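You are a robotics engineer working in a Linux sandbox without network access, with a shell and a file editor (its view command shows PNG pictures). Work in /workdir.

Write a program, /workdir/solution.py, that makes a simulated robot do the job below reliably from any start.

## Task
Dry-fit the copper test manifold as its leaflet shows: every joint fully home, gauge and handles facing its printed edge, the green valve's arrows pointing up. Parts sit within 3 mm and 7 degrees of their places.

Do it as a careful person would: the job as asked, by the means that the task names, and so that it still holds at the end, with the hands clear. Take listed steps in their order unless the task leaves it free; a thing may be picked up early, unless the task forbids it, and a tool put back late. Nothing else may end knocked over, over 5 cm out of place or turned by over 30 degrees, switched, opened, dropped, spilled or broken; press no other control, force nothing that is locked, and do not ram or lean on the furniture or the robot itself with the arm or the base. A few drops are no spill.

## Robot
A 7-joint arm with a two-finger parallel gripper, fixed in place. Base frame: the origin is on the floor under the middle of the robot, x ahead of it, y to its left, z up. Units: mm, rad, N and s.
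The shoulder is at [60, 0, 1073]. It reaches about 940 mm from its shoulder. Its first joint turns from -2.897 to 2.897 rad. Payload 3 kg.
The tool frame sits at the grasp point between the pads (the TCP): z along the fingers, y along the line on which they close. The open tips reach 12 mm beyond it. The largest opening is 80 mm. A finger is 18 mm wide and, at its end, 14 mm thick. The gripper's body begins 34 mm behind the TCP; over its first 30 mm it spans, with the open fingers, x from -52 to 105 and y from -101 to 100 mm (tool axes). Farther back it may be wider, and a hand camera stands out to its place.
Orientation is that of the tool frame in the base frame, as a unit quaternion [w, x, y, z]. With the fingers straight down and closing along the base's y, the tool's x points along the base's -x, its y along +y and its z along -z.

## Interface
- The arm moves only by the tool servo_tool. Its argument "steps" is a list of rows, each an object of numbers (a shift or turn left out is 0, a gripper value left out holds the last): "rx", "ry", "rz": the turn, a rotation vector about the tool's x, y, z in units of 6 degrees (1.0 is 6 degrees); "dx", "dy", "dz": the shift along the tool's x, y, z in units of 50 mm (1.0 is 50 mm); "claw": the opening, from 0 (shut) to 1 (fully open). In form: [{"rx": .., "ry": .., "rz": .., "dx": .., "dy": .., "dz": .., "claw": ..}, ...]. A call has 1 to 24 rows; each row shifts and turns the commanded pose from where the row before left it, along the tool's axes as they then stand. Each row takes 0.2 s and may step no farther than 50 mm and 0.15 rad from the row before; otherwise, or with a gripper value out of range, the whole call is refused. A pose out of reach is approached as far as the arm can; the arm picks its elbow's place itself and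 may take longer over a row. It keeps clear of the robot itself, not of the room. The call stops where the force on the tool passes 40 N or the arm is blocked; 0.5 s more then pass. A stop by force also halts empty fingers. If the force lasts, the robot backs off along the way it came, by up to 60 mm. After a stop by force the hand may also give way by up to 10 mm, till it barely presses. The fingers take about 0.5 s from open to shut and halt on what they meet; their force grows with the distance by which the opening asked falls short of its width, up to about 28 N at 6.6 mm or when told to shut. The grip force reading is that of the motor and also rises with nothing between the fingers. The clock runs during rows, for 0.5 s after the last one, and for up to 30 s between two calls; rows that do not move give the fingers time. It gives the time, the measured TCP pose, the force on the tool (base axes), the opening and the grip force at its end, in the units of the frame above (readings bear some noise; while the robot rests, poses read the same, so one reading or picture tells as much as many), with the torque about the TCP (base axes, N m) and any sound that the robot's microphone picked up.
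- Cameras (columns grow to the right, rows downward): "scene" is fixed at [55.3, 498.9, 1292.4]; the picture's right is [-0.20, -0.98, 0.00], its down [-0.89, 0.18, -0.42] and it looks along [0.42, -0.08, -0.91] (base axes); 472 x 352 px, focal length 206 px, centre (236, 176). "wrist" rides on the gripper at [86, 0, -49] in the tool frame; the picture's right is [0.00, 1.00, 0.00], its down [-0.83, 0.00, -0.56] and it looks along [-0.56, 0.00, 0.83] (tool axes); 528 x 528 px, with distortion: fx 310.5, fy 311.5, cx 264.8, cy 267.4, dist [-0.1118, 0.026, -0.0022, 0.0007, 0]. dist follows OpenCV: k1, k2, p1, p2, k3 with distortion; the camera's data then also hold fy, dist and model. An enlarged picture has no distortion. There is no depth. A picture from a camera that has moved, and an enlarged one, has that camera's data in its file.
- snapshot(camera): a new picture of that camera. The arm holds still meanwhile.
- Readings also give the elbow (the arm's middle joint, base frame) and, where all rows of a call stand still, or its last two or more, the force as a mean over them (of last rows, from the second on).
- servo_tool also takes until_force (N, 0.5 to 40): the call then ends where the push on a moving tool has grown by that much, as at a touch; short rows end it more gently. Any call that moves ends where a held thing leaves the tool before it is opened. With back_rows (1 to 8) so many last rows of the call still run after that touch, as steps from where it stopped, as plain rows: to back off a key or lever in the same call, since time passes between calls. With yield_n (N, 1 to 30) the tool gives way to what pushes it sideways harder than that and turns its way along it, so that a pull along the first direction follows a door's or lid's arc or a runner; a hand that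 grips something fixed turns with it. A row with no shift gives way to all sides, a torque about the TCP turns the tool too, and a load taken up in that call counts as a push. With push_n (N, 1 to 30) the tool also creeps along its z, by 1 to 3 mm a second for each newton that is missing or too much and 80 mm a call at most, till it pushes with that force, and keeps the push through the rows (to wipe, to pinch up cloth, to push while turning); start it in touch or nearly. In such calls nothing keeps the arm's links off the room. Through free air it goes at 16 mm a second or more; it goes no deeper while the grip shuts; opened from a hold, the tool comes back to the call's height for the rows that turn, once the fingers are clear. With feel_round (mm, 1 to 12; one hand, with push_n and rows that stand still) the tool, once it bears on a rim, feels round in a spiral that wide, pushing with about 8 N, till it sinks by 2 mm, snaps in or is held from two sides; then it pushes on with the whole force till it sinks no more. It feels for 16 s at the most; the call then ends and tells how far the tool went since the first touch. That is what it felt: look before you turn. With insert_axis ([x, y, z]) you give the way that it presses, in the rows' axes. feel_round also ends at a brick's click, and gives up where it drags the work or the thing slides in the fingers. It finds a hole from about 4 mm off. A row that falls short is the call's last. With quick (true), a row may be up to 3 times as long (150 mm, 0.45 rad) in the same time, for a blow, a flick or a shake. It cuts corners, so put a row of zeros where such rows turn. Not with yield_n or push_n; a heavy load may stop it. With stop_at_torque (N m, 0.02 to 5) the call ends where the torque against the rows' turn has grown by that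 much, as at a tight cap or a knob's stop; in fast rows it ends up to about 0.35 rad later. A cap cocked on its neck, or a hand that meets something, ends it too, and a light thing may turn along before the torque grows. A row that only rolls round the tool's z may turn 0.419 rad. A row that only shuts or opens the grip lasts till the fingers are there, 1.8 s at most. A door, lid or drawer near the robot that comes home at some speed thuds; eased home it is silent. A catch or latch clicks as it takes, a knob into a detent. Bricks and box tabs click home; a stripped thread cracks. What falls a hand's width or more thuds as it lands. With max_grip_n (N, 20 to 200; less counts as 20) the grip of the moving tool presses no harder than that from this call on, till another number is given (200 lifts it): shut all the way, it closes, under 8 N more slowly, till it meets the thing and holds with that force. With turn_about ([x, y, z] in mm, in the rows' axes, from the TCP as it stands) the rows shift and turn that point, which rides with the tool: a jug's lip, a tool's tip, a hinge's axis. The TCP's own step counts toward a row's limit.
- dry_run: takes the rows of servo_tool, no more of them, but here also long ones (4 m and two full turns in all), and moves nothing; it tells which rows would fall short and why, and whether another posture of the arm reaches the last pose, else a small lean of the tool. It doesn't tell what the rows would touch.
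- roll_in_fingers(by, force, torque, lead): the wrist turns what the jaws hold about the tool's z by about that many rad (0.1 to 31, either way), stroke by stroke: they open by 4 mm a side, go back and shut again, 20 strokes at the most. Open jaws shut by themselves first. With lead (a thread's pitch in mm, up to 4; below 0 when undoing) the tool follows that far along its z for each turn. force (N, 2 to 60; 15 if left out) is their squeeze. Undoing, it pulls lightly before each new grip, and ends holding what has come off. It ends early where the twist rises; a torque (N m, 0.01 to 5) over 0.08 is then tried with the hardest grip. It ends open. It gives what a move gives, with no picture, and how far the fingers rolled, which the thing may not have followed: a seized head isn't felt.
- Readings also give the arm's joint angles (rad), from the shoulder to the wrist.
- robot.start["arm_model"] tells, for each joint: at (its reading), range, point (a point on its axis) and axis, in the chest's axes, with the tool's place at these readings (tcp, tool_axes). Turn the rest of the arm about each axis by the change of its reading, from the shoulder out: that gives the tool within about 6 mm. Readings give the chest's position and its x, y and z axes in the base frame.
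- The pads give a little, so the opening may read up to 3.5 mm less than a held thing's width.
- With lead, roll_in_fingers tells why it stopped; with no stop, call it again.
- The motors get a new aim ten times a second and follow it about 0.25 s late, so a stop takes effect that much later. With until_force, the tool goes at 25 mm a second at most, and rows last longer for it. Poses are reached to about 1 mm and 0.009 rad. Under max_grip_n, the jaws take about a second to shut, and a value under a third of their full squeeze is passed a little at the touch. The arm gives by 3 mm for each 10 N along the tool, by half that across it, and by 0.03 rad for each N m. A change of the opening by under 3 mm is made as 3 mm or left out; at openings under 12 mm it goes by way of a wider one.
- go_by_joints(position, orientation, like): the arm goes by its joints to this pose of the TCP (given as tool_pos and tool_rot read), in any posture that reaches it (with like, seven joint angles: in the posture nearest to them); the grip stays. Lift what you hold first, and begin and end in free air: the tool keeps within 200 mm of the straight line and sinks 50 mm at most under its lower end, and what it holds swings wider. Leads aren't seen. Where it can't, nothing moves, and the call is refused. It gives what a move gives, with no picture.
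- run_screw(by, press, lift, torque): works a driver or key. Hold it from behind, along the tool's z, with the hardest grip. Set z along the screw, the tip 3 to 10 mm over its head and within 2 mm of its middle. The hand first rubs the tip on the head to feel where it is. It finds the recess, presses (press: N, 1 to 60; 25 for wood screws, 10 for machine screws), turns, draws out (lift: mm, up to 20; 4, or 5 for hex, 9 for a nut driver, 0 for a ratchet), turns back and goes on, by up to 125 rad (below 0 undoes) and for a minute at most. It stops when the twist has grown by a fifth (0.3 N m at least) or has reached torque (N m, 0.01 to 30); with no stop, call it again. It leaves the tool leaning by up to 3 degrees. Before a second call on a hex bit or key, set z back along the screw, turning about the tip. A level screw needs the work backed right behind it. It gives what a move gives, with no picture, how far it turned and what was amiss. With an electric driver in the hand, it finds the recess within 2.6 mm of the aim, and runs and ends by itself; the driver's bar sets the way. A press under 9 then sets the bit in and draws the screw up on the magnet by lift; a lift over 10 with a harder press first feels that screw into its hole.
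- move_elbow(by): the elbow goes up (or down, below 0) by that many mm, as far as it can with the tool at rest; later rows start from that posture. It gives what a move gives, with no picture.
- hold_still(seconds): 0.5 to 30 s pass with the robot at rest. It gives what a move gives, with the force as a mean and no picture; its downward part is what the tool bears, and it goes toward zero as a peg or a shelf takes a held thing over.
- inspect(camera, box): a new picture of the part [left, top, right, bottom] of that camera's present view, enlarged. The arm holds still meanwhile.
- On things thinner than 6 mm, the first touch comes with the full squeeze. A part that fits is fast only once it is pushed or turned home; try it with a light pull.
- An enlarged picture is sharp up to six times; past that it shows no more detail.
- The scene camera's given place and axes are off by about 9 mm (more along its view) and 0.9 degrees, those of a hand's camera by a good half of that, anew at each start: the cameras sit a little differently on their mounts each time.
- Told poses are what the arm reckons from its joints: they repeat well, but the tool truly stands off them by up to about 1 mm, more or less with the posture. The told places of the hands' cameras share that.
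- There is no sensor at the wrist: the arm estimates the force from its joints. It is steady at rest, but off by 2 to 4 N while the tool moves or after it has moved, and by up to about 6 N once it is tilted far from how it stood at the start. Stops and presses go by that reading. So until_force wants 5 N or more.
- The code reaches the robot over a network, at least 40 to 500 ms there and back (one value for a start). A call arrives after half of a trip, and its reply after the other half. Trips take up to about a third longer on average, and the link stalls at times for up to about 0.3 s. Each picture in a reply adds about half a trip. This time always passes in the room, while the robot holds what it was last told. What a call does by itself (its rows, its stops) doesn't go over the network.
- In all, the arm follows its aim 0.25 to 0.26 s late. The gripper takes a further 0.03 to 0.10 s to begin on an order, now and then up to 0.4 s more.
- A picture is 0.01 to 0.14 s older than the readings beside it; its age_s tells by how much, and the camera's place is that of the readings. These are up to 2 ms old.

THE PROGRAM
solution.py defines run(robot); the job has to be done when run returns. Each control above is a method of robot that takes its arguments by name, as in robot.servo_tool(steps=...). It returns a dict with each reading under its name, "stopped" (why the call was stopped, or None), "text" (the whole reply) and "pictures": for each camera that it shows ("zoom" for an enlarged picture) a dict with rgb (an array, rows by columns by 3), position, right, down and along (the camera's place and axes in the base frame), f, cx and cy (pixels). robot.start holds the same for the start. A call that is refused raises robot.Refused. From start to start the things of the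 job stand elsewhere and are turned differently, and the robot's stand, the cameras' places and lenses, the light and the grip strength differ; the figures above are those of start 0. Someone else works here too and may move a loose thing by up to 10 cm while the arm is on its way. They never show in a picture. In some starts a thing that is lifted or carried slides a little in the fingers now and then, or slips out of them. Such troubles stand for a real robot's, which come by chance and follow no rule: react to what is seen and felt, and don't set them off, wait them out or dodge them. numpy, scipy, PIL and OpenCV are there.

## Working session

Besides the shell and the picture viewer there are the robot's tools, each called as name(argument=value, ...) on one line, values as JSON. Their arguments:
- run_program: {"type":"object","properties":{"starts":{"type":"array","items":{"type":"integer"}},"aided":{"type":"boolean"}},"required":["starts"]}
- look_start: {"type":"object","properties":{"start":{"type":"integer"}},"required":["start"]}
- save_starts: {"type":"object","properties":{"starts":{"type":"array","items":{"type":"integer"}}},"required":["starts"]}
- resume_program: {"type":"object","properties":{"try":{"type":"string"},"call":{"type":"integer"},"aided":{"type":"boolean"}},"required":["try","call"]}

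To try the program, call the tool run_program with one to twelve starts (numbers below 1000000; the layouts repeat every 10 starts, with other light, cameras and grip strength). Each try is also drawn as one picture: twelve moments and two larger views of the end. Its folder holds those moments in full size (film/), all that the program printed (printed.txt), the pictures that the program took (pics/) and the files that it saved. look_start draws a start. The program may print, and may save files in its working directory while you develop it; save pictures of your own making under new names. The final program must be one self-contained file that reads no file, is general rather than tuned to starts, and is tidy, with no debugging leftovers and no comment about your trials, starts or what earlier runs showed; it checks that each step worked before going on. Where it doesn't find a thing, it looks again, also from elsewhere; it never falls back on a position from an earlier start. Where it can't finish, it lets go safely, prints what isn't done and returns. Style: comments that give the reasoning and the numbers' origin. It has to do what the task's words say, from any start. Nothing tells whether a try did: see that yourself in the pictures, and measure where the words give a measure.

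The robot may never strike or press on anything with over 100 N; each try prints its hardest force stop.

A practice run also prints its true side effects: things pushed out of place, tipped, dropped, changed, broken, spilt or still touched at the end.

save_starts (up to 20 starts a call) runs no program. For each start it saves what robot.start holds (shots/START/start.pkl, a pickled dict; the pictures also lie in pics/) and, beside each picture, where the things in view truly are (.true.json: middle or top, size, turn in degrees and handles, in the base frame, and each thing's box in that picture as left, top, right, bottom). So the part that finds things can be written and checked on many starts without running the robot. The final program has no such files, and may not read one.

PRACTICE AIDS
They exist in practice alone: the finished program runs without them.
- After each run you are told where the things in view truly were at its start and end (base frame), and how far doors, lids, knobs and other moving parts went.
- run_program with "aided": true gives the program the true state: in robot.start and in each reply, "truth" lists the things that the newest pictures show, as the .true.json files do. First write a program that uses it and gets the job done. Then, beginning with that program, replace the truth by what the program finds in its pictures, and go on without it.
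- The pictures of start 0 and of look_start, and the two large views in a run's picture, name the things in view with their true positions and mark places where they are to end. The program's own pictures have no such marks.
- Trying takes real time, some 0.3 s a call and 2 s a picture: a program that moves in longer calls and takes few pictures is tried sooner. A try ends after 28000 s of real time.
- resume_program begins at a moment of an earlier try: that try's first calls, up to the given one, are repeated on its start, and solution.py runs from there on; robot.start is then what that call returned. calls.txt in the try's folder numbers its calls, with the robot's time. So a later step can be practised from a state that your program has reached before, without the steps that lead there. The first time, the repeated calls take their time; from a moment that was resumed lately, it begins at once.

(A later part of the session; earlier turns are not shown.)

```bash
cd /workdir && ls -la . src dev && wc -l src/*.py dev/*.py && cat src/a_geom.py src/b_models.py
```

```text
.:
total 64
drwxr-xr-x  9 agent agent  4096 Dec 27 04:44 .
drwxr-xr-x 22 root  root   4096 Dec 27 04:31 ..
drwxr-xr-x  2 agent agent  4096 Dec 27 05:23 dev
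drwxr-xr-x  2 agent agent  4096 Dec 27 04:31 pics
drwxr-xr-x 22 agent agent  4096 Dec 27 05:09 runs
drwxr-xr-x 22 agent agent  4096 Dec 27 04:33 shots
-rw-r--r--  1 agent agent 26122 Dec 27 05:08 solution.py
drwxr-xr-x  2 agent agent  4096 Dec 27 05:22 src
drwxr-xr-x  3 agent agent  4096 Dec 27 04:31 start0
drwxr-xr-x  2 agent agent  4096 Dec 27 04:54 view

dev:
total 64
drwxr-xr-x 2 agent agent 4096 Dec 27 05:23 .
drwxr-xr-x 9 agent agent 4096 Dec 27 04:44 ..
-rw-r--r-- 1 agent agent 3822 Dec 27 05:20 cal9.pkl
-rw-r--r-- 1 agent agent  794 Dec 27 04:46 cal_x.pkl
-rw-r--r-- 1 agent agent 4335 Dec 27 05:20 dlib.py
-rw-r--r-- 1 agent agent  673 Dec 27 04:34 ls_truth.py
-rw-r--r-- 1 agent agent  753 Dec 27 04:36 mont.py
-rw-r--r-- 1 agent agent 3057 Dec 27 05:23 scene13.pkl
-rw-r--r-- 1 agent agent 3209 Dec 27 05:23 scene14.pkl
-rw-r--r-- 1 agent agent 2670 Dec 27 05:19 t.py
-rw-r--r-- 1 agent agent 1472 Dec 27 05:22 t2.py
-rw-r--r-- 1 agent agent  715 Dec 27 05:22 truth.py
-rw-r--r-- 1 agent agent 2592 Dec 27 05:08 x1.py
-rw-r--r-- 1 agent agent 2982 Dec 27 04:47 x2lib.py
-rw-r--r-- 1 agent agent 2654 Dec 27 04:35 xlib.py

src:
total 76
drwxr-xr-x 2 agent agent  4096 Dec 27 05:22 .
drwxr-xr-x 9 agent agent  4096 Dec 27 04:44 ..
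-rw-r--r-- 1 agent agent  9223 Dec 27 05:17 a_geom.py
-rw-r--r-- 1 agent agent  8780 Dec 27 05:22 b_models.py
-rw-r--r-- 1 agent agent 12865 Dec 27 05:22 c_view.py
-rw-r--r-- 1 agent agent  6597 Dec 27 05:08 d_arm.py
-rw-r--r-- 1 agent agent 10768 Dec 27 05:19 e_search.py
-rw-r--r-- 1 agent agent  6047 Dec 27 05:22 f_scene.py
  210 src/a_geom.py
  171 src/b_models.py
  244 src/c_view.py
  126 src/d_arm.py
  201 src/e_search.py
  110 src/f_scene.py
   71 dev/dlib.py
   11 dev/ls_truth.py
   15 dev/mont.py
   39 dev/t.py
   20 dev/t2.py
    9 dev/truth.py
   42 dev/x1.py
   50 dev/x2lib.py
   56 dev/xlib.py
 1375 total
import numpy as np
import cv2
from scipy import ndimage
from scipy.spatial.transform import Rotation

# ----------------------------------------------------------------------------- geometry
# A pose is a 4 x 4 matrix; lengths are in mm and angles in rad.

X, Y, Z = np.eye(3)
CUBE = np.array([[x, y, z] for x in (-1, 1) for y in (-1, 1) for z in (-1, 1)], float)


def unit(v):
    v = np.asarray(v, float)
    return v / np.maximum(np.linalg.norm(v, axis=-1, keepdims=True), 1e-12)


def rot(vector):
    return Rotation.from_rotvec(np.array(vector, float)).as_matrix()


def rotvec(R):
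    return Rotation.from_matrix(R).as_rotvec()


def pose(R=np.eye(3), p=(0, 0, 0)):
    R, p = np.asarray(R, float), np.asarray(p, float)
    T = np.zeros(np.broadcast_shapes(R.shape[:-2], p.shape[:-1]) + (4, 4))
    T[..., :3, :3], T[..., :3, 3], T[..., 3, 3] = R, p, 1
    return T


def inverse(T):
    Rt = np.swapaxes(T[..., :3, :3], -1, -2)
    return pose(Rt, -(Rt @ T[..., :3, 3:])[..., 0])


def apply(T, points):
    return np.asarray(points, float) @ np.swapaxes(T[..., :3, :3], -1, -2) + (
        T[:3, 3] if T.ndim == 2 else T[..., None, :3, 3])


def shifted(T, by):
    return pose(T[..., :3, :3], T[..., :3, 3] + by)


def frame_along(axis):
    """Some rotation whose z is the given axis."""
    z = unit(axis)
    x = unit(np.cross(Y if abs(z[1]) < 0.9 else X, z))
    return np.column_stack([x, np.cross(z, x), z])


def angle_between(a, b):
    return np.arccos(np.clip(np.sum(unit(a) * unit(b), -1), -1, 1))


def wrap(angle):
    return (angle + np.pi) % (2 * np.pi) - np.pi


def heading(v):
    return np.arctan2(v[1], v[0])


class Cone:
    """A cone or cylinder from a to b. `rims` lists the circles (0 at a, 1 at b; radius) that
    show as edges; `sides` is False where the true outline is not round (a hexagon, say)."""

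    def __init__(self, a, b, ra, rb, colour, rims=None, sides=True):
        a, b = np.array(a, float), np.array(b, float)
        self.frame, self.length = pose(frame_along(b - a), a), np.linalg.norm(b - a)
        self.ra, self.rb, self.colour, self.sides = ra, rb, colour, sides
        self.rims = [(0, ra), (1, rb)] if rims is None else rims
        self.into = inverse(self.frame)
        self.corners = apply(self.frame, CUBE * [max(ra, rb), max(ra, rb), self.length / 2] + Z * self.length / 2)

    def distance(self, points):
        q = apply(self.into, points)
        z = q[..., 2]
        radius = self.ra + (self.rb - self.ra) * np.clip(z / self.length, 0, 1)
        u, v = np.hypot(q[..., 0], q[..., 1]) - radius, np.abs(z - self.length / 2) - self.length / 2
        return np.hypot(np.maximum(u, 0), np.maximum(v, 0)) + np.minimum(np.maximum(u, v), 0)

    def entry(self, eye, rays):
        """The least t at which eye + t * ray is inside; infinite where the ray misses."""
        o, d = apply(self.into, eye), rays @ self.frame[:3, :3]
        k = (self.rb - self.ra) / self.length
        r, dz = self.ra + k * o[2], np.where(np.abs(d[:, 2]) < 1e-9, 1e-9, d[:, 2])
        a = d[:, 0] ** 2 + d[:, 1] ** 2 - (k * dz) ** 2
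        a = np.where(np.abs(a) < 1e-9, 1e-9, a)
        b = o[0] * d[:, 0] + o[1] * d[:, 1] - r * k * dz
        square = b * b - a * (o[0] ** 2 + o[1] ** 2 - r * r)
        root = np.sqrt(np.maximum(square, 0))
        t0, t1 = (-b - root) / a, (-b + root) / a
        # A ray steeper than the cone's side stays inside it toward the wide end.
        near = np.where((a < 0) & (k * dz < 0), -np.inf, t0)
        far = np.where((a < 0) & (k * dz > 0), np.inf, t1)
        s0, s1 = -o[2] / dz, (self.length - o[2]) / dz
        near, far = np.maximum(near, np.minimum(s0, s1)), np.minimum(far, np.maximum(s0, s1))
        return np.where((square > 0) & (near < far) & (near > 0), near, np.inf)

    def edges(self, eye, pitch):
        """Points on the rims and on the outline as seen from the eye, with their tangents."""
        points, tangents = [np.zeros((0, 3))], [np.zeros((0, 3))]
        for end, r in self.rims:
            t = np.linspace(0, 2 * np.pi, max(8, int(2 * np.pi * r / pitch)), endpoint=False)
            points.append(np.column_stack([r * np.cos(t), r * np.sin(t), 0 * t + end * self.length]))
            tangents.append(np.column_stack([-np.sin(t), np.cos(t), 0 * t]))
        o, k = apply(self.into, eye), (self.rb - self.ra) / self.length
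        cosine = (self.ra + k * o[2]) / max(np.hypot(o[0], o[1]), 1e-6)
        if self.sides and abs(cosine) < 0.98:
            n = max(1, int(self.length / pitch))
            z = (np.arange(n) + 0.5) / n * self.length
            for t in heading(o) + np.array([1, -1]) * np.arccos(cosine):
                out = np.array([np.cos(t), np.sin(t), 0])
                points.append(np.outer(self.ra + k * z, out) + np.outer(z, Z))
                tangents.append(np.tile(unit(k * out + Z), (n, 1)))
        return apply(self.frame, np.vstack(points)), np.vstack(tangents) @ self.frame[:3, :3].T

    def surface(self, pitch):
        rings = [(self.ra + (self.rb - self.ra) * s, s * self.length)
                 for s in np.linspace(0, 1, int(np.ceil(self.length / pitch)) + 1)]
        rings += [(r, z) for top, z in ((self.ra, 0), (self.rb, self.length))
                  for r in np.arange(top - pitch, 0, -pitch)]
        points = []
        for r, z in rings:
            t = np.linspace(0, 2 * np.pi, int(np.ceil(2 * np.pi * r / pitch)), endpoint=False)
            points.append(np.column_stack([r * np.cos(t), r * np.sin(t), 0 * t + z]))
        return apply(self.frame, np.vstack(points))


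class Box:
    """A box between two corners, given in `frame`."""

    def __init__(self, low, high, colour, frame=np.eye(4), sides=True):
        low, high = np.array(low, float), np.array(high, float)
        self.frame = frame @ pose(p=(low + high) / 2)
        self.half, self.colour, self.sides = np.abs(high - low) / 2, colour, sides
        self.into, self.corners = inverse(self.frame), apply(self.frame, CUBE * self.half)

    def distance(self, points):
        q = np.abs(apply(self.into, points)) - self.half
        return np.linalg.norm(np.maximum(q, 0), axis=-1) + np.minimum(q.max(-1), 0)

    def entry(self, eye, rays):
        o, d = apply(self.into, eye), rays @ self.frame[:3, :3]
        d = np.where(np.abs(d) < 1e-9, 1e-9, d)
        a, b = (-self.half - o) / d, (self.half - o) / d
        near, far = np.minimum(a, b).max(1), np.maximum(a, b).min(1)
        return np.where((near < far) & (near > 0), near, np.inf)

    def edges(self, eye, pitch):
        points, tangents = [np.zeros((0, 3))], [np.zeros((0, 3))]
        for i in range(3 if self.sides else 0):
            n = max(1, int(2 * self.half[i] / pitch))
            for u, v in ((1, 1), (1, -1), (-1, 1), (-1, -1)):
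                line = np.tile(np.roll([0., u, v], i), (n, 1))
                line[:, i] = (2 * np.arange(n) + 1) / n - 1
                points.append(line * self.half)
                tangents.append(np.tile(np.eye(3)[i], (n, 1)))
        return apply(self.frame, np.vstack(points)), np.vstack(tangents) @ self.frame[:3, :3].T

    def surface(self, pitch):
        axes = [np.linspace(-h, h, int(np.ceil(2 * h / pitch)) + 1) for h in self.half]
        grid = np.stack(np.meshgrid(*axes), -1).reshape(-1, 3)
        return apply(self.frame, grid[(np.abs(grid) > self.half - 1e-6).any(1)])


class Shape:
    """A rigid union of cones and boxes."""

    def __init__(self, solids):
        self.solids = solids
        self.skins = {}
        corners = np.vstack([s.corners for s in solids])
        self.centre = (corners.min(0) + corners.max(0)) / 2
        self.reach = np.linalg.norm(corners - self.centre, axis=1).max()

    def distance(self, points):
        return np.min([s.distance(points) for s in self.solids], axis=0)

    def entries(self, eye, rays):
        return np.array([s.entry(eye, rays) for s in self.solids])

    def hides(self, eye, points, slack=0.6):
        """Which points lie more than the slack behind the surface, seen from the eye."""
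        rays = points - eye
        length = np.linalg.norm(rays, axis=1)
        hidden = np.zeros(len(points), bool)
        near = np.linalg.norm(np.cross(rays, self.centre - eye), axis=1) < self.reach * length
        if near.any():
            hidden[near] = (1 - self.entries(eye, rays[near]).min(0)) * length[near] > slack
        return hidden

    def edges(self, eye, pitch):
        """The edge points that the shape itself doesn't hide, with their tangents."""
        found = [s.edges(eye, pitch) for s in self.solids]
        points, tangents = (np.vstack(column) for column in zip(*found))
        # A ray along an outline only grazes its own cone, so it's aimed a hair to each side.
        aside = 0.05 * unit(np.cross(points - eye, tangents))
        seen = ~(self.hides(eye, points + aside) & self.hides(eye, points - aside))
        return points[seen], tangents[seen]

    def skin(self, pitch):
        """Points on the outer surface, about a pitch apart."""
        if pitch not in self.skins:
            points = np.vstack([s.surface(pitch) for s in self.solids])
            self.skins[pitch] = points[self.distance(points) > -0.3]
        return self.skins[pitch]


# ----------------------------------------------------------------------------- models
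# Sizes were measured on the things themselves, in pictures rectified to a millimetre grid.
# A part's frame has its origin at the foot of its axis, z up as it is fitted, and its handle
# or face toward -y.

GREY, COPPER, BRASS, BLUE, RED, GREEN, BLACK, WOOD, TAN, PAPER, ANY = range(11)
JOINT = 18.0        # how deep every pipe goes into its socket


def round_z(z0, z1, r, colour, x=0.0, y=0.0, r1=None, **more):
    return Cone((x, y, z0), (x, y, z1), r, r if r1 is None else r1, colour, **more)


def round_y(y0, y1, r, colour, z, **more):
    return Cone((0, y0, z), (0, y1, z), r, r, colour, **more)


def socket(mouth, floor, colour, r=10.5, x=0.0):
    """A socket shows two circles at its mouth, the outside and the 16 mm bore."""
    return round_z(mouth, floor, r, colour, x, rims=[(0, r), (0, 8.1)])


NUT = dict(rims=[], sides=False)    # a hexagon's outline depends on how it's turned


class Site:
    """A place to grip: the pads close on the point `at` along `across` (None: from any side of
    the line `axis`), `width` apart. `cost` ranks it against the part's other places."""

    def __init__(self, at, width, cost=0.0, across=None, axis=Z):
        self.at, self.width, self.cost = np.array(at, float), width, cost
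        self.across, self.axis = across, unit(axis)


class Kind:
    """One kind of thing. `mark` is the colour to seek it by; `spins` says that a turn about its
    axis makes no difference; `twin` is the half turn after which it looks and works the same."""

    def __init__(self, name, solids, mark, sites=(), spins=False, twin=None, slouch=0.0):
        self.name, self.shape, self.mark, self.sites, self.spins = name, Shape(solids), mark, sites, spins
        self.height = self.shape.skin(3)[:, 2].max()
        self.same = [np.eye(4)] + ([] if twin is None else [self.flip(twin)])
        self.standing = rot(X * slouch)     # how it stands on a flat top
        self.looks = None                   # filled in by looks_of

    def flip(self, axis):
        middle = Z * self.height / 2
        return pose(rot(np.pi * axis), middle - rot(np.pi * axis) @ middle)


class Thing:
    """A thing of some kind at a pose in the base frame."""

    def __init__(self, kind, where):
        self.kind, self.pose = kind, where

    @property
    def centre(self):
        return apply(self.pose, self.kind.shape.centre)

    def skin(self, pitch):
        return apply(self.pose, self.kind.shape.skin(pitch))

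    def distance(self, points):
        return self.kind.shape.distance(apply(inverse(self.pose), points))


def riser(name, length):
    tube = round_z(0, length, 7.95, COPPER, rims=[(0, 7.95), (1, 7.95), (0, 7.0), (1, 7.0)])
    along = sorted({12.0, 19.0, length / 2, length - 19.0, length - 12.0})
    sites = [Site(Z * z, 16, 0.0 if min(z, length - z) < 20 else 0.3) for z in along]
    sites += [Site(Z * length / 2, length, 1.5, across=Z)] if length < 70 else []
    return Kind(name, [tube], COPPER, sites, spins=True, twin=Y)


def bend_solids():
    turn = np.linspace(0, np.pi, 11)
    spine = np.column_stack([37.5 * np.cos(turn), 0 * turn, 20.5 + 37.5 * np.sin(turn)])
    tube = [Cone(a - 0.1 * (b - a), b + 0.1 * (b - a), 8, 8, COPPER, rims=[])
            for a, b in zip(spine, spine[1:])]
    return tube + [socket(0, 19, COPPER, 10, x) for x in (-37.5, 37.5)]


def wheel_solids():
    turn = np.arange(7) * np.pi / 3
    corners = np.column_stack([20 * np.cos(turn), 0 * turn - 53.5, 28 + 20 * np.sin(turn)])
    rim = [Cone(a - 0.1 * (b - a), b + 0.1 * (b - a), 4.8, 4.8, RED, rims=[])
           for a, b in zip(corners, corners[1:])]
    return rim + [socket(0, 20, BRASS), socket(56, 36, BRASS), round_z(20, 36, 13, BRASS, **NUT),
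                  round_y(0, -19, 14, BRASS, 28, rims=[]), round_y(-19, -24, 12.5, BRASS, 28, **NUT),
                  round_y(-24, -40, 9.5, BRASS, 28, **NUT), round_y(-40, -49, 3.5, BRASS, 28, **NUT),
                  round_y(-49, -58, 16, ANY, 28, **NUT)]


SHORT, MEDIUM, LONG = riser('short riser', 50), riser('medium riser', 75), riser('long riser', 147)
COCK = Kind('ball cock', [
    socket(0, 18, GREY), socket(60, 42, GREY), round_z(18, 42, 14, GREY),
    round_y(-13, -24, 6, GREY, 30, rims=[]), Box((-5, -32, 9), (5, -24, 51), BLUE)], BLUE,
    [Site(Z * 53, 21), Site(Z * 7, 21), Site(Z * 30, 28, 0.2), Site((0, -9, 30), 46, 0.8, across=Y),
     Site((0, -9, 36), 46, 0.8, across=Y), Site((0, -9, 24), 46, 0.8, across=Y),
     Site(Z * 30, 60, 2.0, across=Z)], twin=Y)
WHEEL = Kind('wheel valve', wheel_solids(), RED,
             [Site(Z * 50, 21), Site(Z * 6, 21), Site((0, -11, 28), 28, 0.4, axis=Y),
              Site(Z * 28, 56, 2.0, across=Z)], twin=Y, slouch=0.055)
CHECK = Kind('check valve', [
    socket(0, 18, BRASS), socket(58, 40, BRASS), round_z(18, 20.5, 13, BRASS, rims=[(0, 13)]),
    round_z(20.5, 37.5, 13, GREEN), round_z(37.5, 40, 13, BRASS, rims=[(1, 13)])], GREEN,
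    [Site(Z * 51, 21), Site(Z * 7, 21), Site(Z * 29, 26, 0.1), Site(Z * 29, 58, 2.0, across=Z)], spins=True)
TAIL = Kind('hose tail', [
    round_z(0, 21, 7.9, BRASS, rims=[(0, 7.9)]), round_z(21, 31, 10.8, BRASS, **NUT),
    round_z(31, 50, 5.4, BRASS, rims=[(1, 4.7), (1, 3.0)])], BRASS,
    [Site(Z * 29, 23), Site(Z * 26, 23, 0.2), Site(Z * 25, 50, 2.0, across=Z)], spins=True)
SILENCER = Kind('silencer', [
    socket(0, 18, BRASS), round_z(18, 25, 11.8, BRASS, **NUT),
    round_z(25, 50.5, 10.3, TAN, r1=6.3, rims=[(1, 5.8)])], BRASS,
    [Site(Z * 22, 25), Site(Z * 33, 20, 1.0), Site(Z * 25, 51, 2.0, across=Z)], spins=True)
GAUGE = Kind('gauge', [
    socket(0, 18, BRASS), round_z(18, 25, 11.8, BRASS, **NUT), round_z(25, 31, 7, BRASS, **NUT),
    round_y(-9, 10.8, 25, BLACK, 55), round_y(-11, -9, 24.5, GREY, 55, rims=[(0, 23)], sides=False)], BLACK,
    [Site(Z * 62, 22, across=Y), Site(Z * 55, 22, 0.1, across=Y), Site(Z * 55, 50, 0.6, axis=Y),
     Site(Z * 21, 24, 1.2, across=X)])
BEND = Kind('return bend', bend_solids(), COPPER,
            [Site(Z * 58, 16, axis=X)]
            + [Site((37.5 * np.cos(t), 0, 20.5 + 37.5 * np.sin(t)), 16, 0.6, axis=(-np.sin(t), 0, np.cos(t)))
               for t in np.radians([50, 130])]
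            + [Site((x, 0, 12), 20, 0.8) for x in (-37.5, 37.5)], twin=Z)

# The manifold's frame lies on the bench under the middle socket: x runs from the capped end,
# and the printed edge is at -y.
SOCKETS = (-150.0, -75.0, 0.0, 75.0, 150.0)
MANIFOLD = Kind('manifold', [
    Box((-199.9, -44.8, -0.5), (199.9, 44.8, 17.8), GREY),
    Cone((-185, 0, 31), (0, 0, 31), 8.3, 8.3, COPPER, rims=[]),
    Cone((75, 0, 31), (150, 0, 31), 8.3, 8.3, COPPER, rims=[]),
    Cone((-202, 0, 31), (-184, 0, 31), 10, 10, BRASS, **NUT)]
    + [socket(59.6, 28, COPPER, 10, x) for x in SOCKETS]
    + [Cone((x - 18.5, 0, 31), (x + 18.5, 0, 31), 9.8, 9.8, COPPER, rims=[]) for x in SOCKETS[:2]]
    + [Box((x - 7, -y, 18), (x + 7, y, z), ANY, sides=False)
       for x in (-112.5, -37.5, 112.5) for y, z in ((10, 42), (27, 24))]
    + [round_z(18, 21.5, 4.3, ANY, x, y, rims=[(0.3, 4.3)], sides=False)
       for x in (-188, 188) for y in (-33, 33)], COPPER)


def pegs(*places):
    return [round_z(18, 34, 7, TAN, x, y, rims=[(1, 7)]) for x, y in places]


PIPE_BOARD = Kind('pipe board', [Box((-82.5, -125, 0), (82.5, 125, 18), WOOD)] + pegs((-37.5, -90), (37.5, -90))
                  + [round_z(18, 33.5, 12, BLACK, x, y, rims=[(1, 12)])
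                     for x in (-55, 0, 55) for y in (-25, 35, 95)], WOOD)
FITTINGS_BOARD = Kind('fittings board', [Box((-85, -135, 0), (85, 135, 18), WOOD)] + pegs(
    (-39.5, 99), (45, 100), (-44, 30.5), (41, 35), (-45, -84), (40, -94.5)), WOOD)
# An A3 sheet that leans back by 30 degrees.
LEAFLET = Kind('leaflet', [Box((-210, 0, 5), (210, 3, 303), PAPER, pose(rot(-X * np.pi / 6)))], PAPER)
STOCK = {SHORT: 5, MEDIUM: 2, LONG: 1, COCK: 2, WHEEL: 1, CHECK: 1, TAIL: 1, SILENCER: 1, GAUGE: 1, BEND: 1}


def fingers(opening, pad=0.0):
    """The two fingers in the tool's frame, in slices, since they spread toward the palm."""
    return [Box((-x - pad, side * (opening / 2 - pad), z0 - pad), (x + pad, side * (opening / 2 + y + pad), z1 + pad), ANY)
            for side in (1, -1)
            for x, y, z0, z1 in ((9, 14.5, -10, 12), (10.5, 20, -20, -10), (10.5, 26.5, -36, -20))]


# The rest of the hand in the tool's frame: palm, motor box, camera, its bracket, wrist flange.
PALM = [Box((-22, -103, -55), (22, 110, -34), ANY), Box((-32, -103, -105), (32, 110, -55), ANY),
        Box((-52, -26, -100), (-30, 26, -42), ANY), Box((68, -19, -76), (106, 19, -34), ANY),
        Box((20, -9, -105), (80, 9, -55), ANY), round_z(-210, -105, 46, ANY),
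        Box((-30, -90, -170), (30, 0, -105), ANY)]
```

```bash
cd /workdir && cat src/c_view.py src/d_arm.py
```

```text
# ----------------------------------------------------------------------------- pictures

def told_pose(picture):
    axes = np.column_stack([picture[k] for k in ('right', 'down', 'along')])
    return pose(Rotation.from_matrix(axes).as_matrix(), picture['position'])


def ramp(value, zero, one):
    return np.clip((value - zero) / (one - zero), 0, 1)


class Camera:
    """What all pictures of the hand camera share."""

    def __init__(self, in_tool):
        self.in_tool = in_tool      # its told pose in the tool's frame
        self.error = np.eye(4)      # its true pose, seen from the told one
        self.cast = np.zeros(2)     # the tint that it gives the grey bench

    def take(self, picture, opening):
        """The picture as a View, with the lens's distortion taken out and the fingers masked."""
        rgb, usable = picture['rgb'], np.ones(picture['rgb'].shape[:2], np.uint8)
        K = np.array([[picture['f'], 0, picture['cx'] - 0.5],
                      [0, picture.get('fy', picture['f']), picture['cy'] - 0.5], [0, 0, 1]])
        if picture.get('dist') is not None:
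            border = len(rgb) // 20     # room for the edges, which barrel distortion drew in
            lens, K = K, K + [[0, 0, border], [0, 0, border], [0, 0, 0]]
            size = tuple(int(n) + 2 * border for n in rgb.shape[1::-1])
            maps = cv2.initUndistortRectifyMap(lens, np.array(picture['dist'], float), None, K, size, cv2.CV_32FC1)
            rgb = cv2.remap(rgb, *maps, cv2.INTER_CUBIC, borderMode=cv2.BORDER_REPLICATE)
            usable = cv2.remap(usable, *maps, cv2.INTER_NEAREST)
        return View(self, rgb, K, told_pose(picture), usable, opening)


class View:
    """A pinhole picture with the pose and opening of the gripper that took it."""

    def __init__(self, camera, rgb, K, told, usable, opening):
        self.camera, self.rgb, self.K, self.told = camera, rgb, K, told
        self.usable, self.opening = usable, opening
        self.tool = told @ inverse(camera.in_tool)
        self.size = np.array(rgb.shape[1::-1])

    @property
    def pose(self):
        return self.told @ self.camera.error

    @property
    def eye(self):
        return self.pose[:3, 3]

    @property
    def matrix(self):
        return self.K @ inverse(self.pose)[:3]

    def pixels(self, points):
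        """Pixels of points in the camera's frame; far outside for those behind the lens."""
        uvw = points @ self.K.T
        return np.where(uvw[..., 2:] < 20, -1e4, uvw[..., :2] / np.maximum(uvw[..., 2:], 20))

    def project(self, points):
        return self.pixels(apply(inverse(self.pose), points))

    def rays(self, uv):
        """Directions in the base frame through these pixels, each one unit deep."""
        return np.column_stack([uv, np.ones(len(uv))]) @ (self.pose[:3, :3] @ np.linalg.inv(self.K)).T

    def inside(self, uv, margin=1):
        return ((uv >= margin) & (uv <= self.size - 1 - margin)).all(-1)

    def scale(self, point):
        """Pixels per mm at a point."""
        return self.K[0, 0] / max(apply(inverse(self.pose), point)[2], 20)

    def clear(self, pad=1.5):
        """Where the picture shows the room: inside the lens's field and beside the fingers."""
        mask, into = self.usable.copy(), inverse(self.camera.in_tool @ self.camera.error)
        for box in fingers(self.opening, pad):
            uv = self.pixels(apply(into, box.corners))
            cv2.fillConvexPoly(mask, cv2.convexHull(np.clip(uv, -9e3, 9e3).astype(np.int32)), 0)
        return mask

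    def sees(self, points):
        return sample(self.clear(), self.project(points)) > 0

    def resized(self, gain, low=0, high=None):
        """The picture, or its part between two corners, enlarged by the gain."""
        low, high = low + np.zeros(2, int), self.size if high is None else high
        size = np.maximum(np.round((high - low) * gain), 8).astype(int)
        window = np.s_[low[1]:high[1], low[0]:high[0]]
        rgb = cv2.resize(self.rgb[window], tuple(size), interpolation=cv2.INTER_AREA if gain < 1 else cv2.INTER_CUBIC)
        usable = cv2.resize(self.usable[window], tuple(size), interpolation=cv2.INTER_NEAREST)
        gain, move = size / (high - low), np.eye(3)
        move[:2] = np.column_stack([np.diag(gain), (0.5 - low) * gain - 0.5])
        return View(self.camera, rgb, move @ self.K, self.told, usable, self.opening)

    def around(self, point, radius, scale):
        """The part of the picture within the radius of a point, at so many pixels per mm."""
        own, middle = self.scale(point), self.project(point)
        low = np.clip(middle - 1.2 * radius * own, 0, self.size - 8).astype(int)
        return self.resized(scale / own, low, np.clip(middle + 1.2 * radius * own, low + 8, self.size).astype(int))

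    def tint(self):
        """Red and blue against green, as logarithms: these don't change with light or shadow.
        The offset keeps the noise of dark pixels small."""
        level = np.log(self.rgb + np.float32(8))
        return level[..., [0, 2]] - level[..., 1:2] - np.float32(self.camera.cast)

    def colours(self):
        """How well each pixel fits each colour, from 0 to 1. Hue tells the materials apart; blur
        against the bench only lowers the strength, so that may be low unless wood is close."""
        tint = self.tint()
        strength, hue = cv2.cartToPolar(*cv2.split(tint), angleInDegrees=True)
        light = self.rgb.max(2).astype(np.float32)

        def band(low, high, soft):
            return ramp(np.abs((hue - (low + high) / 2 + 180) % 360 - 180), (high - low) / 2 + soft, (high - low) / 2)

        fits = np.ones((ANY + 1,) + light.shape, np.float32)
        fits[COPPER] = band(-44, -20, 7) * ramp(strength, 0.15, 0.3)
        fits[BRASS] = np.maximum(band(-90, -58, 6) * ramp(strength, 0.55, 0.7),
                                 band(-90, -69, 5) * ramp(strength, 0.2, 0.35))
        fits[BLUE] = band(110, 150, 15) * ramp(strength, 0.15, 0.35)
        fits[RED] = band(-8, 20, 8) * ramp(strength, 0.3, 0.6)
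        fits[GREEN] = band(-190, -125, 15) * ramp(strength, 0.5, 0.75)
        fits[BLACK] = ramp(light, 75, 50) * ramp(strength, 0.45, 0.3)
        fits[WOOD] = band(-63, -52, 6) * ramp(strength, 0.2, 0.3) * ramp(strength, 0.7, 0.55)
        fits[TAN] = band(-80, -54, 6) * ramp(strength, 0.2, 0.35)
        fits[PAPER] = band(-100, -55, 15) * ramp(strength, 0.02, 0.04) * ramp(strength, 0.14, 0.1)
        fits[GREY] = ramp(strength, 0.22, 0.12) * ramp(light, 40, 70) * (1 - 0.65 * fits[PAPER])
        return fits

    def tones(self):
        """Brightness and two colour differences. Colour counts more, since glints on the metal
        make strong edges of brightness where the shape has none."""
        mix = np.array([[0.2, 0.2, 0.2], [1, -1, 0], [0, 1, -1]], np.float32)
        return cv2.GaussianBlur(self.rgb.astype(np.float32) @ mix.T, (0, 0), 0.7)

    def grain(self):
        """Direction of the edges as (cos, sin) of twice the normal's angle; its length tends to
        1 at any edge well above the noise, so that faint and strong edges count alike."""
        tones = self.tones()
        gx, gy = (cv2.Sobel(tones, cv2.CV_32F, *d, scale=0.125) for d in ((1, 0), (0, 1)))
        xx, xy, yy = (gx * gx).sum(2), (gx * gy).sum(2), (gy * gy).sum(2)
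        return np.stack([xx - yy, 2 * xy]) / (xx + yy + 3 + 4 * np.median(xx + yy))

    def render(self, things):
        """The depth and colour of the nearest of these things at each pixel."""
        step = 1 if self.size.max() < 250 else 2
        depth = np.full(-(-self.size[::-1] // step), np.inf, np.float32)
        colour = np.full(depth.shape, -1, np.int8)
        for thing in things:
            T = inverse(thing.pose)
            eye, camera = apply(T, self.eye), inverse(T @ self.pose)
            for solid in thing.kind.shape.solids:
                uv = self.pixels(apply(camera, solid.corners)) / step
                if (uv[:, 0] < -4e3).all():
                    continue
                low, high = np.maximum(uv.min(0), 0).astype(int), np.minimum(uv.max(0) + 2, depth.shape[::-1]).astype(int)
                if (uv[:, 0] < -4e3).any():
                    low, high = (0, 0), depth.shape[::-1]
                if high[0] > low[0] and high[1] > low[1]:
                    window = np.s_[low[1]:high[1], low[0]:high[0]]
                    v, u = np.mgrid[window]
                    rays = self.rays(np.column_stack([u.ravel(), v.ravel()]) * step + (step - 1) / 2)
                    t = solid.entry(eye, rays @ T[:3, :3].T).reshape(u.shape)
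                    colour[window][t < depth[window]] = solid.colour
                    depth[window] = np.minimum(depth[window], t)
        return [m.repeat(step, 0).repeat(step, 1)[:self.size[1], :self.size[0]] for m in (depth, colour)]


def sample(image, uv):
    """Bilinear values at any array of pixels; zero outside the picture."""
    flat = np.asarray(uv, np.float32).reshape(-1, 2)
    rows = max(1, -(-len(flat) // 1024))
    grid = np.resize(flat, (rows, 1024, 2)) if len(flat) else np.zeros((1, 1, 2), np.float32)
    out = cv2.remap(image, grid, None, cv2.INTER_LINEAR)
    return out.reshape((-1,) + image.shape[2:])[:len(flat)].reshape(uv.shape[:-1] + image.shape[2:])


class Sight:
    """Model edges to be laid on one view's edges: place(x) takes the model to the camera's
    frame, and outline(x) gives its visible edge points and their tangents."""

    def __init__(self, view, outline, place):
        self.view, self.outline, self.place, self.tones = view, outline, place, view.tones()

    def nearest_edges(self, uv, normal, spread):
        """For each point, the offset along its normal (pixels) to the likeliest edge, and a weight."""
        steps = np.arange(-int(2.5 * spread) - 3, int(2.5 * spread) + 4)
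        line = uv[:, None] + steps[:, None] * normal[:, None]
        aside = np.stack([normal[:, 1], -normal[:, 0]], -1)[:, None]
        profile = sum(sample(self.tones, line + k * aside) for k in (-1.5, 0, 1.5)) / 3
        slope = np.linalg.norm(profile[:, 2:] - profile[:, :-2], axis=2) / 2
        left, mid, right = slope[:, :-2], slope[:, 1:-1], slope[:, 2:]
        strength = mid ** 2 / (mid ** 2 + 2.5 ** 2)
        merit = ((mid >= left) & (mid > right)) * strength * mid ** 0.3
        merit = merit * np.exp(-0.5 * (steps[2:-2] / spread) ** 2) * self.view.inside(line[:, 2:-2], 3)
        i, best = np.arange(len(uv)), merit.argmax(1)
        bend = np.minimum(left[i, best] - 2 * mid[i, best] + right[i, best], -1e-6)
        offset = steps[2:-2][best] + np.clip(0.5 * (left[i, best] - right[i, best]) / bend, -1, 1)
        return offset, strength[i, best] * (merit[i, best] > 0)


def align(sights, start, prior, spreads):
    """Moves the numbers `start` till model edges lie on the pictures' edges. `prior` is how far
    each number may be off, and `spreads` the distances (mm) within which edges are sought, from
    wide to narrow. Gives the numbers, their standard errors and the share of edges that is met."""
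    x, prior = np.array(start, float), np.array(prior, float)
    for spread in spreads:
        outlines = [sight.outline(x) for sight in sights]
        for _ in range(3):
            weights, push = np.diag(1 / prior ** 2), (start - x) / prior ** 2
            met = total = 0
            for sight, (points, tangents) in zip(sights, outlines):
                if len(points) < 5:
                    continue
                view, T = sight.view, sight.place(x)
                uv = view.pixels(apply(T, points))
                along = unit(view.pixels(apply(T, points + 0.2 * tangents)) - uv)
                normal = np.column_stack([-along[:, 1], along[:, 0]])
                scale = view.K[0, 0] / max(apply(T, points)[:, 2].mean(), 20)
                width = max(spread * scale, 0.8)
                offset, weight = sight.nearest_edges(uv, normal, width)
                met += np.sum(weight * (np.abs(offset) < max(0.5 * scale, 1.0)))
                total += len(points)
                # Neighbouring points err together, so each counts as good to 0.6 mm only.
                weight = weight / (1 + (offset / (0.7 * width)) ** 2) ** 2 / max(0.6 * scale, 1.5) ** 2
                J = np.column_stack([
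                    np.sum((view.pixels(apply(sight.place(x + step), points)) - uv) * normal, 1) / step.sum()
                    for step in np.diag(prior * 1e-3)])
                J[np.abs(J).max(1) > 1e4] = 0
                weights += J.T @ (J * weight[:, None])
                push += J.T @ (weight * offset)
            covariance = np.linalg.inv(weights)
            x += covariance @ push
    return x, np.sqrt(np.diag(covariance)), met / max(total, 1)


def nudge(x):
    """Six numbers as a small motion: a shift and a turn."""
    return pose(rot(x[3:6]), x[:3])


# ----------------------------------------------------------------------------- arm

def downward(look, lean=0.0):
    """Fingers down with the camera looking toward the heading `look`; `lean` swings the
    fingertips that way."""
    return rot(Z * look) @ rot(-Y * lean) @ np.diag([-1.0, 1.0, -1.0])


class Chain:
    """The arm's kinematics from the model that the robot reports, for many postures at once."""

    def __init__(self, start):
        model = start['arm_model']
        chest = pose(np.array(start['chest axes']).T, start['chest position'])
        self.at = np.array(model['at'])
        self.low, self.high = np.array(model['range']).T
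        self.points = apply(chest, model['point'])
        self.axes = unit(np.array(model['axis']) @ chest[:3, :3].T)
        self.tool = chest @ pose(Rotation.from_matrix(np.array(model['tool_axes']).T).as_matrix(),
                                 model['tcp'])
        self.shoulder = self.points[0]

    def forward(self, q):
        """The tool's pose, and a point on each joint's axis with that axis."""
        T, points, axes = np.tile(np.eye(4), (len(q), 1, 1)), [], []
        for point, axis, turn in zip(self.points, self.axes, (q - self.at).T):
            points.append(T[:, :3, :3] @ point + T[:, :3, 3])
            axes.append(T[:, :3, :3] @ axis)
            R = rot(np.outer(turn, axis))
            T = T @ pose(R, point - R @ point)
        return T @ self.tool, np.stack(points, 1), np.stack(axes, 1)

    def room(self, q):
        """How far the nearest joint is from its end."""
        return np.minimum(q - self.low, self.high - q).min(-1)

    def solve(self, q, goals, rounds, tidy=0.0):
        """Damped least squares from q toward the goals. With `tidy` the spare freedom keeps the
        elbow up and the joints off their ends. Gives the postures and what is left over (mm,
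        a turn counting as its arc at 300 mm)."""
        for i in range(rounds + 1):
            T, points, axes = self.forward(q)
            miss = np.hstack([goals[:, :3, 3] - T[:, :3, 3],
                              300 * rotvec(goals[:, :3, :3] @ np.swapaxes(T[:, :3, :3], 1, 2))])
            left = np.linalg.norm(miss, axis=1)
            if i == rounds:
                return q, left
            Jt = np.concatenate([np.cross(axes, T[:, None, :3, 3] - points), 300 * axes], 2)
            J = np.swapaxes(Jt, 1, 2)
            undo = Jt @ np.linalg.inv(J @ Jt + np.eye(6) * (25 + 0.02 * left[:, None, None] ** 2))
            wish = np.maximum(self.low + 0.6 - q, 0) - np.maximum(q - self.high + 0.6, 0)
            wish[:, 2] -= 0.4 * q[:, 2]
            wish *= tidy * (i < rounds - 3)
            step = wish + (undo @ (miss[..., None] - J @ wish[..., None]))[..., 0]
            q = np.clip(q + step / np.maximum(np.abs(step).max(1, keepdims=True) / 0.5, 1), self.low, self.high)

    def postures(self, goals):
        """An elbow-up posture for each tool pose and its room; no room where it's out of reach."""
        azimuth = heading((goals[:, :3, 3] - 200 * goals[:, :3, 2] - self.shoulder).T)
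        roll = self.roll(goals)
        best, merit = np.zeros((len(goals), 7)), np.full(len(goals), -1.0)
        for wrist in (0.0, 1.2, -1.2):
            q = np.tile([0, 0.3, 0, 2.0, wrist, 0.8, 0], (len(goals), 1))
            q[:, 0], q[:, 6] = azimuth, np.clip(-roll - wrist * 0.7, self.low[6], self.high[6])
            q, left = self.solve(q, goals, 22, tidy=0.6)
            worth = np.where(left < 1, np.minimum(self.room(q), 0.5) - 0.05 * np.abs(q[:, 2]), -1)
            best[worth > merit], merit = q[worth > merit], np.maximum(merit, worth)
        return best, np.where(merit > -1, self.room(best), 0)

    def polar(self, T):
        """A tool pose as azimuth, radius and height about the shoulder, its lean (two numbers,
        along and across the radius) and its roll. The roll is wrapped opposite the middle of the
        last joint's range, so that going straight between such numbers never winds the wrist up."""
        offset = T[..., :3, 3] - self.shoulder
        azimuth = np.arctan2(offset[..., 1], offset[..., 0])
        R = rot(-azimuth[..., None] * Z) @ T[..., :3, :3]
        lean = unit(np.cross(-Z, R[..., 2])) * angle_between(-Z, R[..., 2])[..., None]
        upright = rot(-lean) @ R
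        middle = -(self.low[6] + self.high[6]) / 2
        roll = middle + wrap(np.arctan2(-upright[..., 1, 0], -upright[..., 0, 0]) - middle)
        return np.stack([azimuth, np.hypot(offset[..., 0], offset[..., 1]), T[..., 2, 3],
                         lean[..., 0], lean[..., 1], roll], -1)

    def roll(self, T):
        return self.polar(T)[..., 5]

    def cartesian(self, numbers):
        azimuth, radius, height, u, v, roll = numbers.T
        R = (rot(np.outer(azimuth, Z)) @ rot(np.column_stack([u, v, 0 * u])) @ rot(np.outer(roll, Z))
             @ downward(0))
        return pose(R, np.column_stack([self.shoulder[0] + radius * np.cos(azimuth),
                                        self.shoulder[1] + radius * np.sin(azimuth), height]))

    def arc(self, a, b, pitch=25.0):
        """Poses from a to b, going round the robot rather than past it."""
        a, b = self.polar(a), self.polar(b)
        span = np.abs(b - a) * [max(a[1], b[1]), 1, 1, 200, 200, 200]
        n = int(np.ceil(max(np.linalg.norm(span[:3]), np.linalg.norm(span[3:]), 1) / pitch))
        return self.cartesian(a + np.outer(np.linspace(0, 1, n + 1), b - a))

    def follow(self, q, path):
        """The postures along a path if the joints move as little as they can; None if it fails."""
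        postures, q = [], np.array([q], float)
        for goal in path:
            q, left = self.solve(q, goal[None], 3)
            if left[0] > 3:
                return None
            postures.append(q[0])
        return np.array(postures)


def line(a, b, pitch=25.0):
    """Poses along the straight way from a to b, a turn counting as its arc at 200 mm."""
    turn, shift = rotvec(b[:3, :3] @ a[:3, :3].T), b[:3, 3] - a[:3, 3]
    n = int(np.ceil(max(np.linalg.norm(shift), 200 * np.linalg.norm(turn), 1e-3) / pitch))
    s = np.linspace(0, 1, n + 1)
    return pose(rot(np.outer(s, turn)) @ a[:3, :3], a[:3, 3] + np.outer(s, shift))


def rows_along(path):
    """servo_tool's rows from pose to pose: shifts in units of 50 mm, turns in units of 6 degrees."""
    steps = inverse(path[:-1]) @ path[1:]
    values = np.hstack([steps[:, :3, 3] / 50, rotvec(steps[:, :3, :3]) / np.radians(6)])
    return [dict(zip(('dx', 'dy', 'dz', 'rx', 'ry', 'rz'), map(float, row))) for row in values]
```

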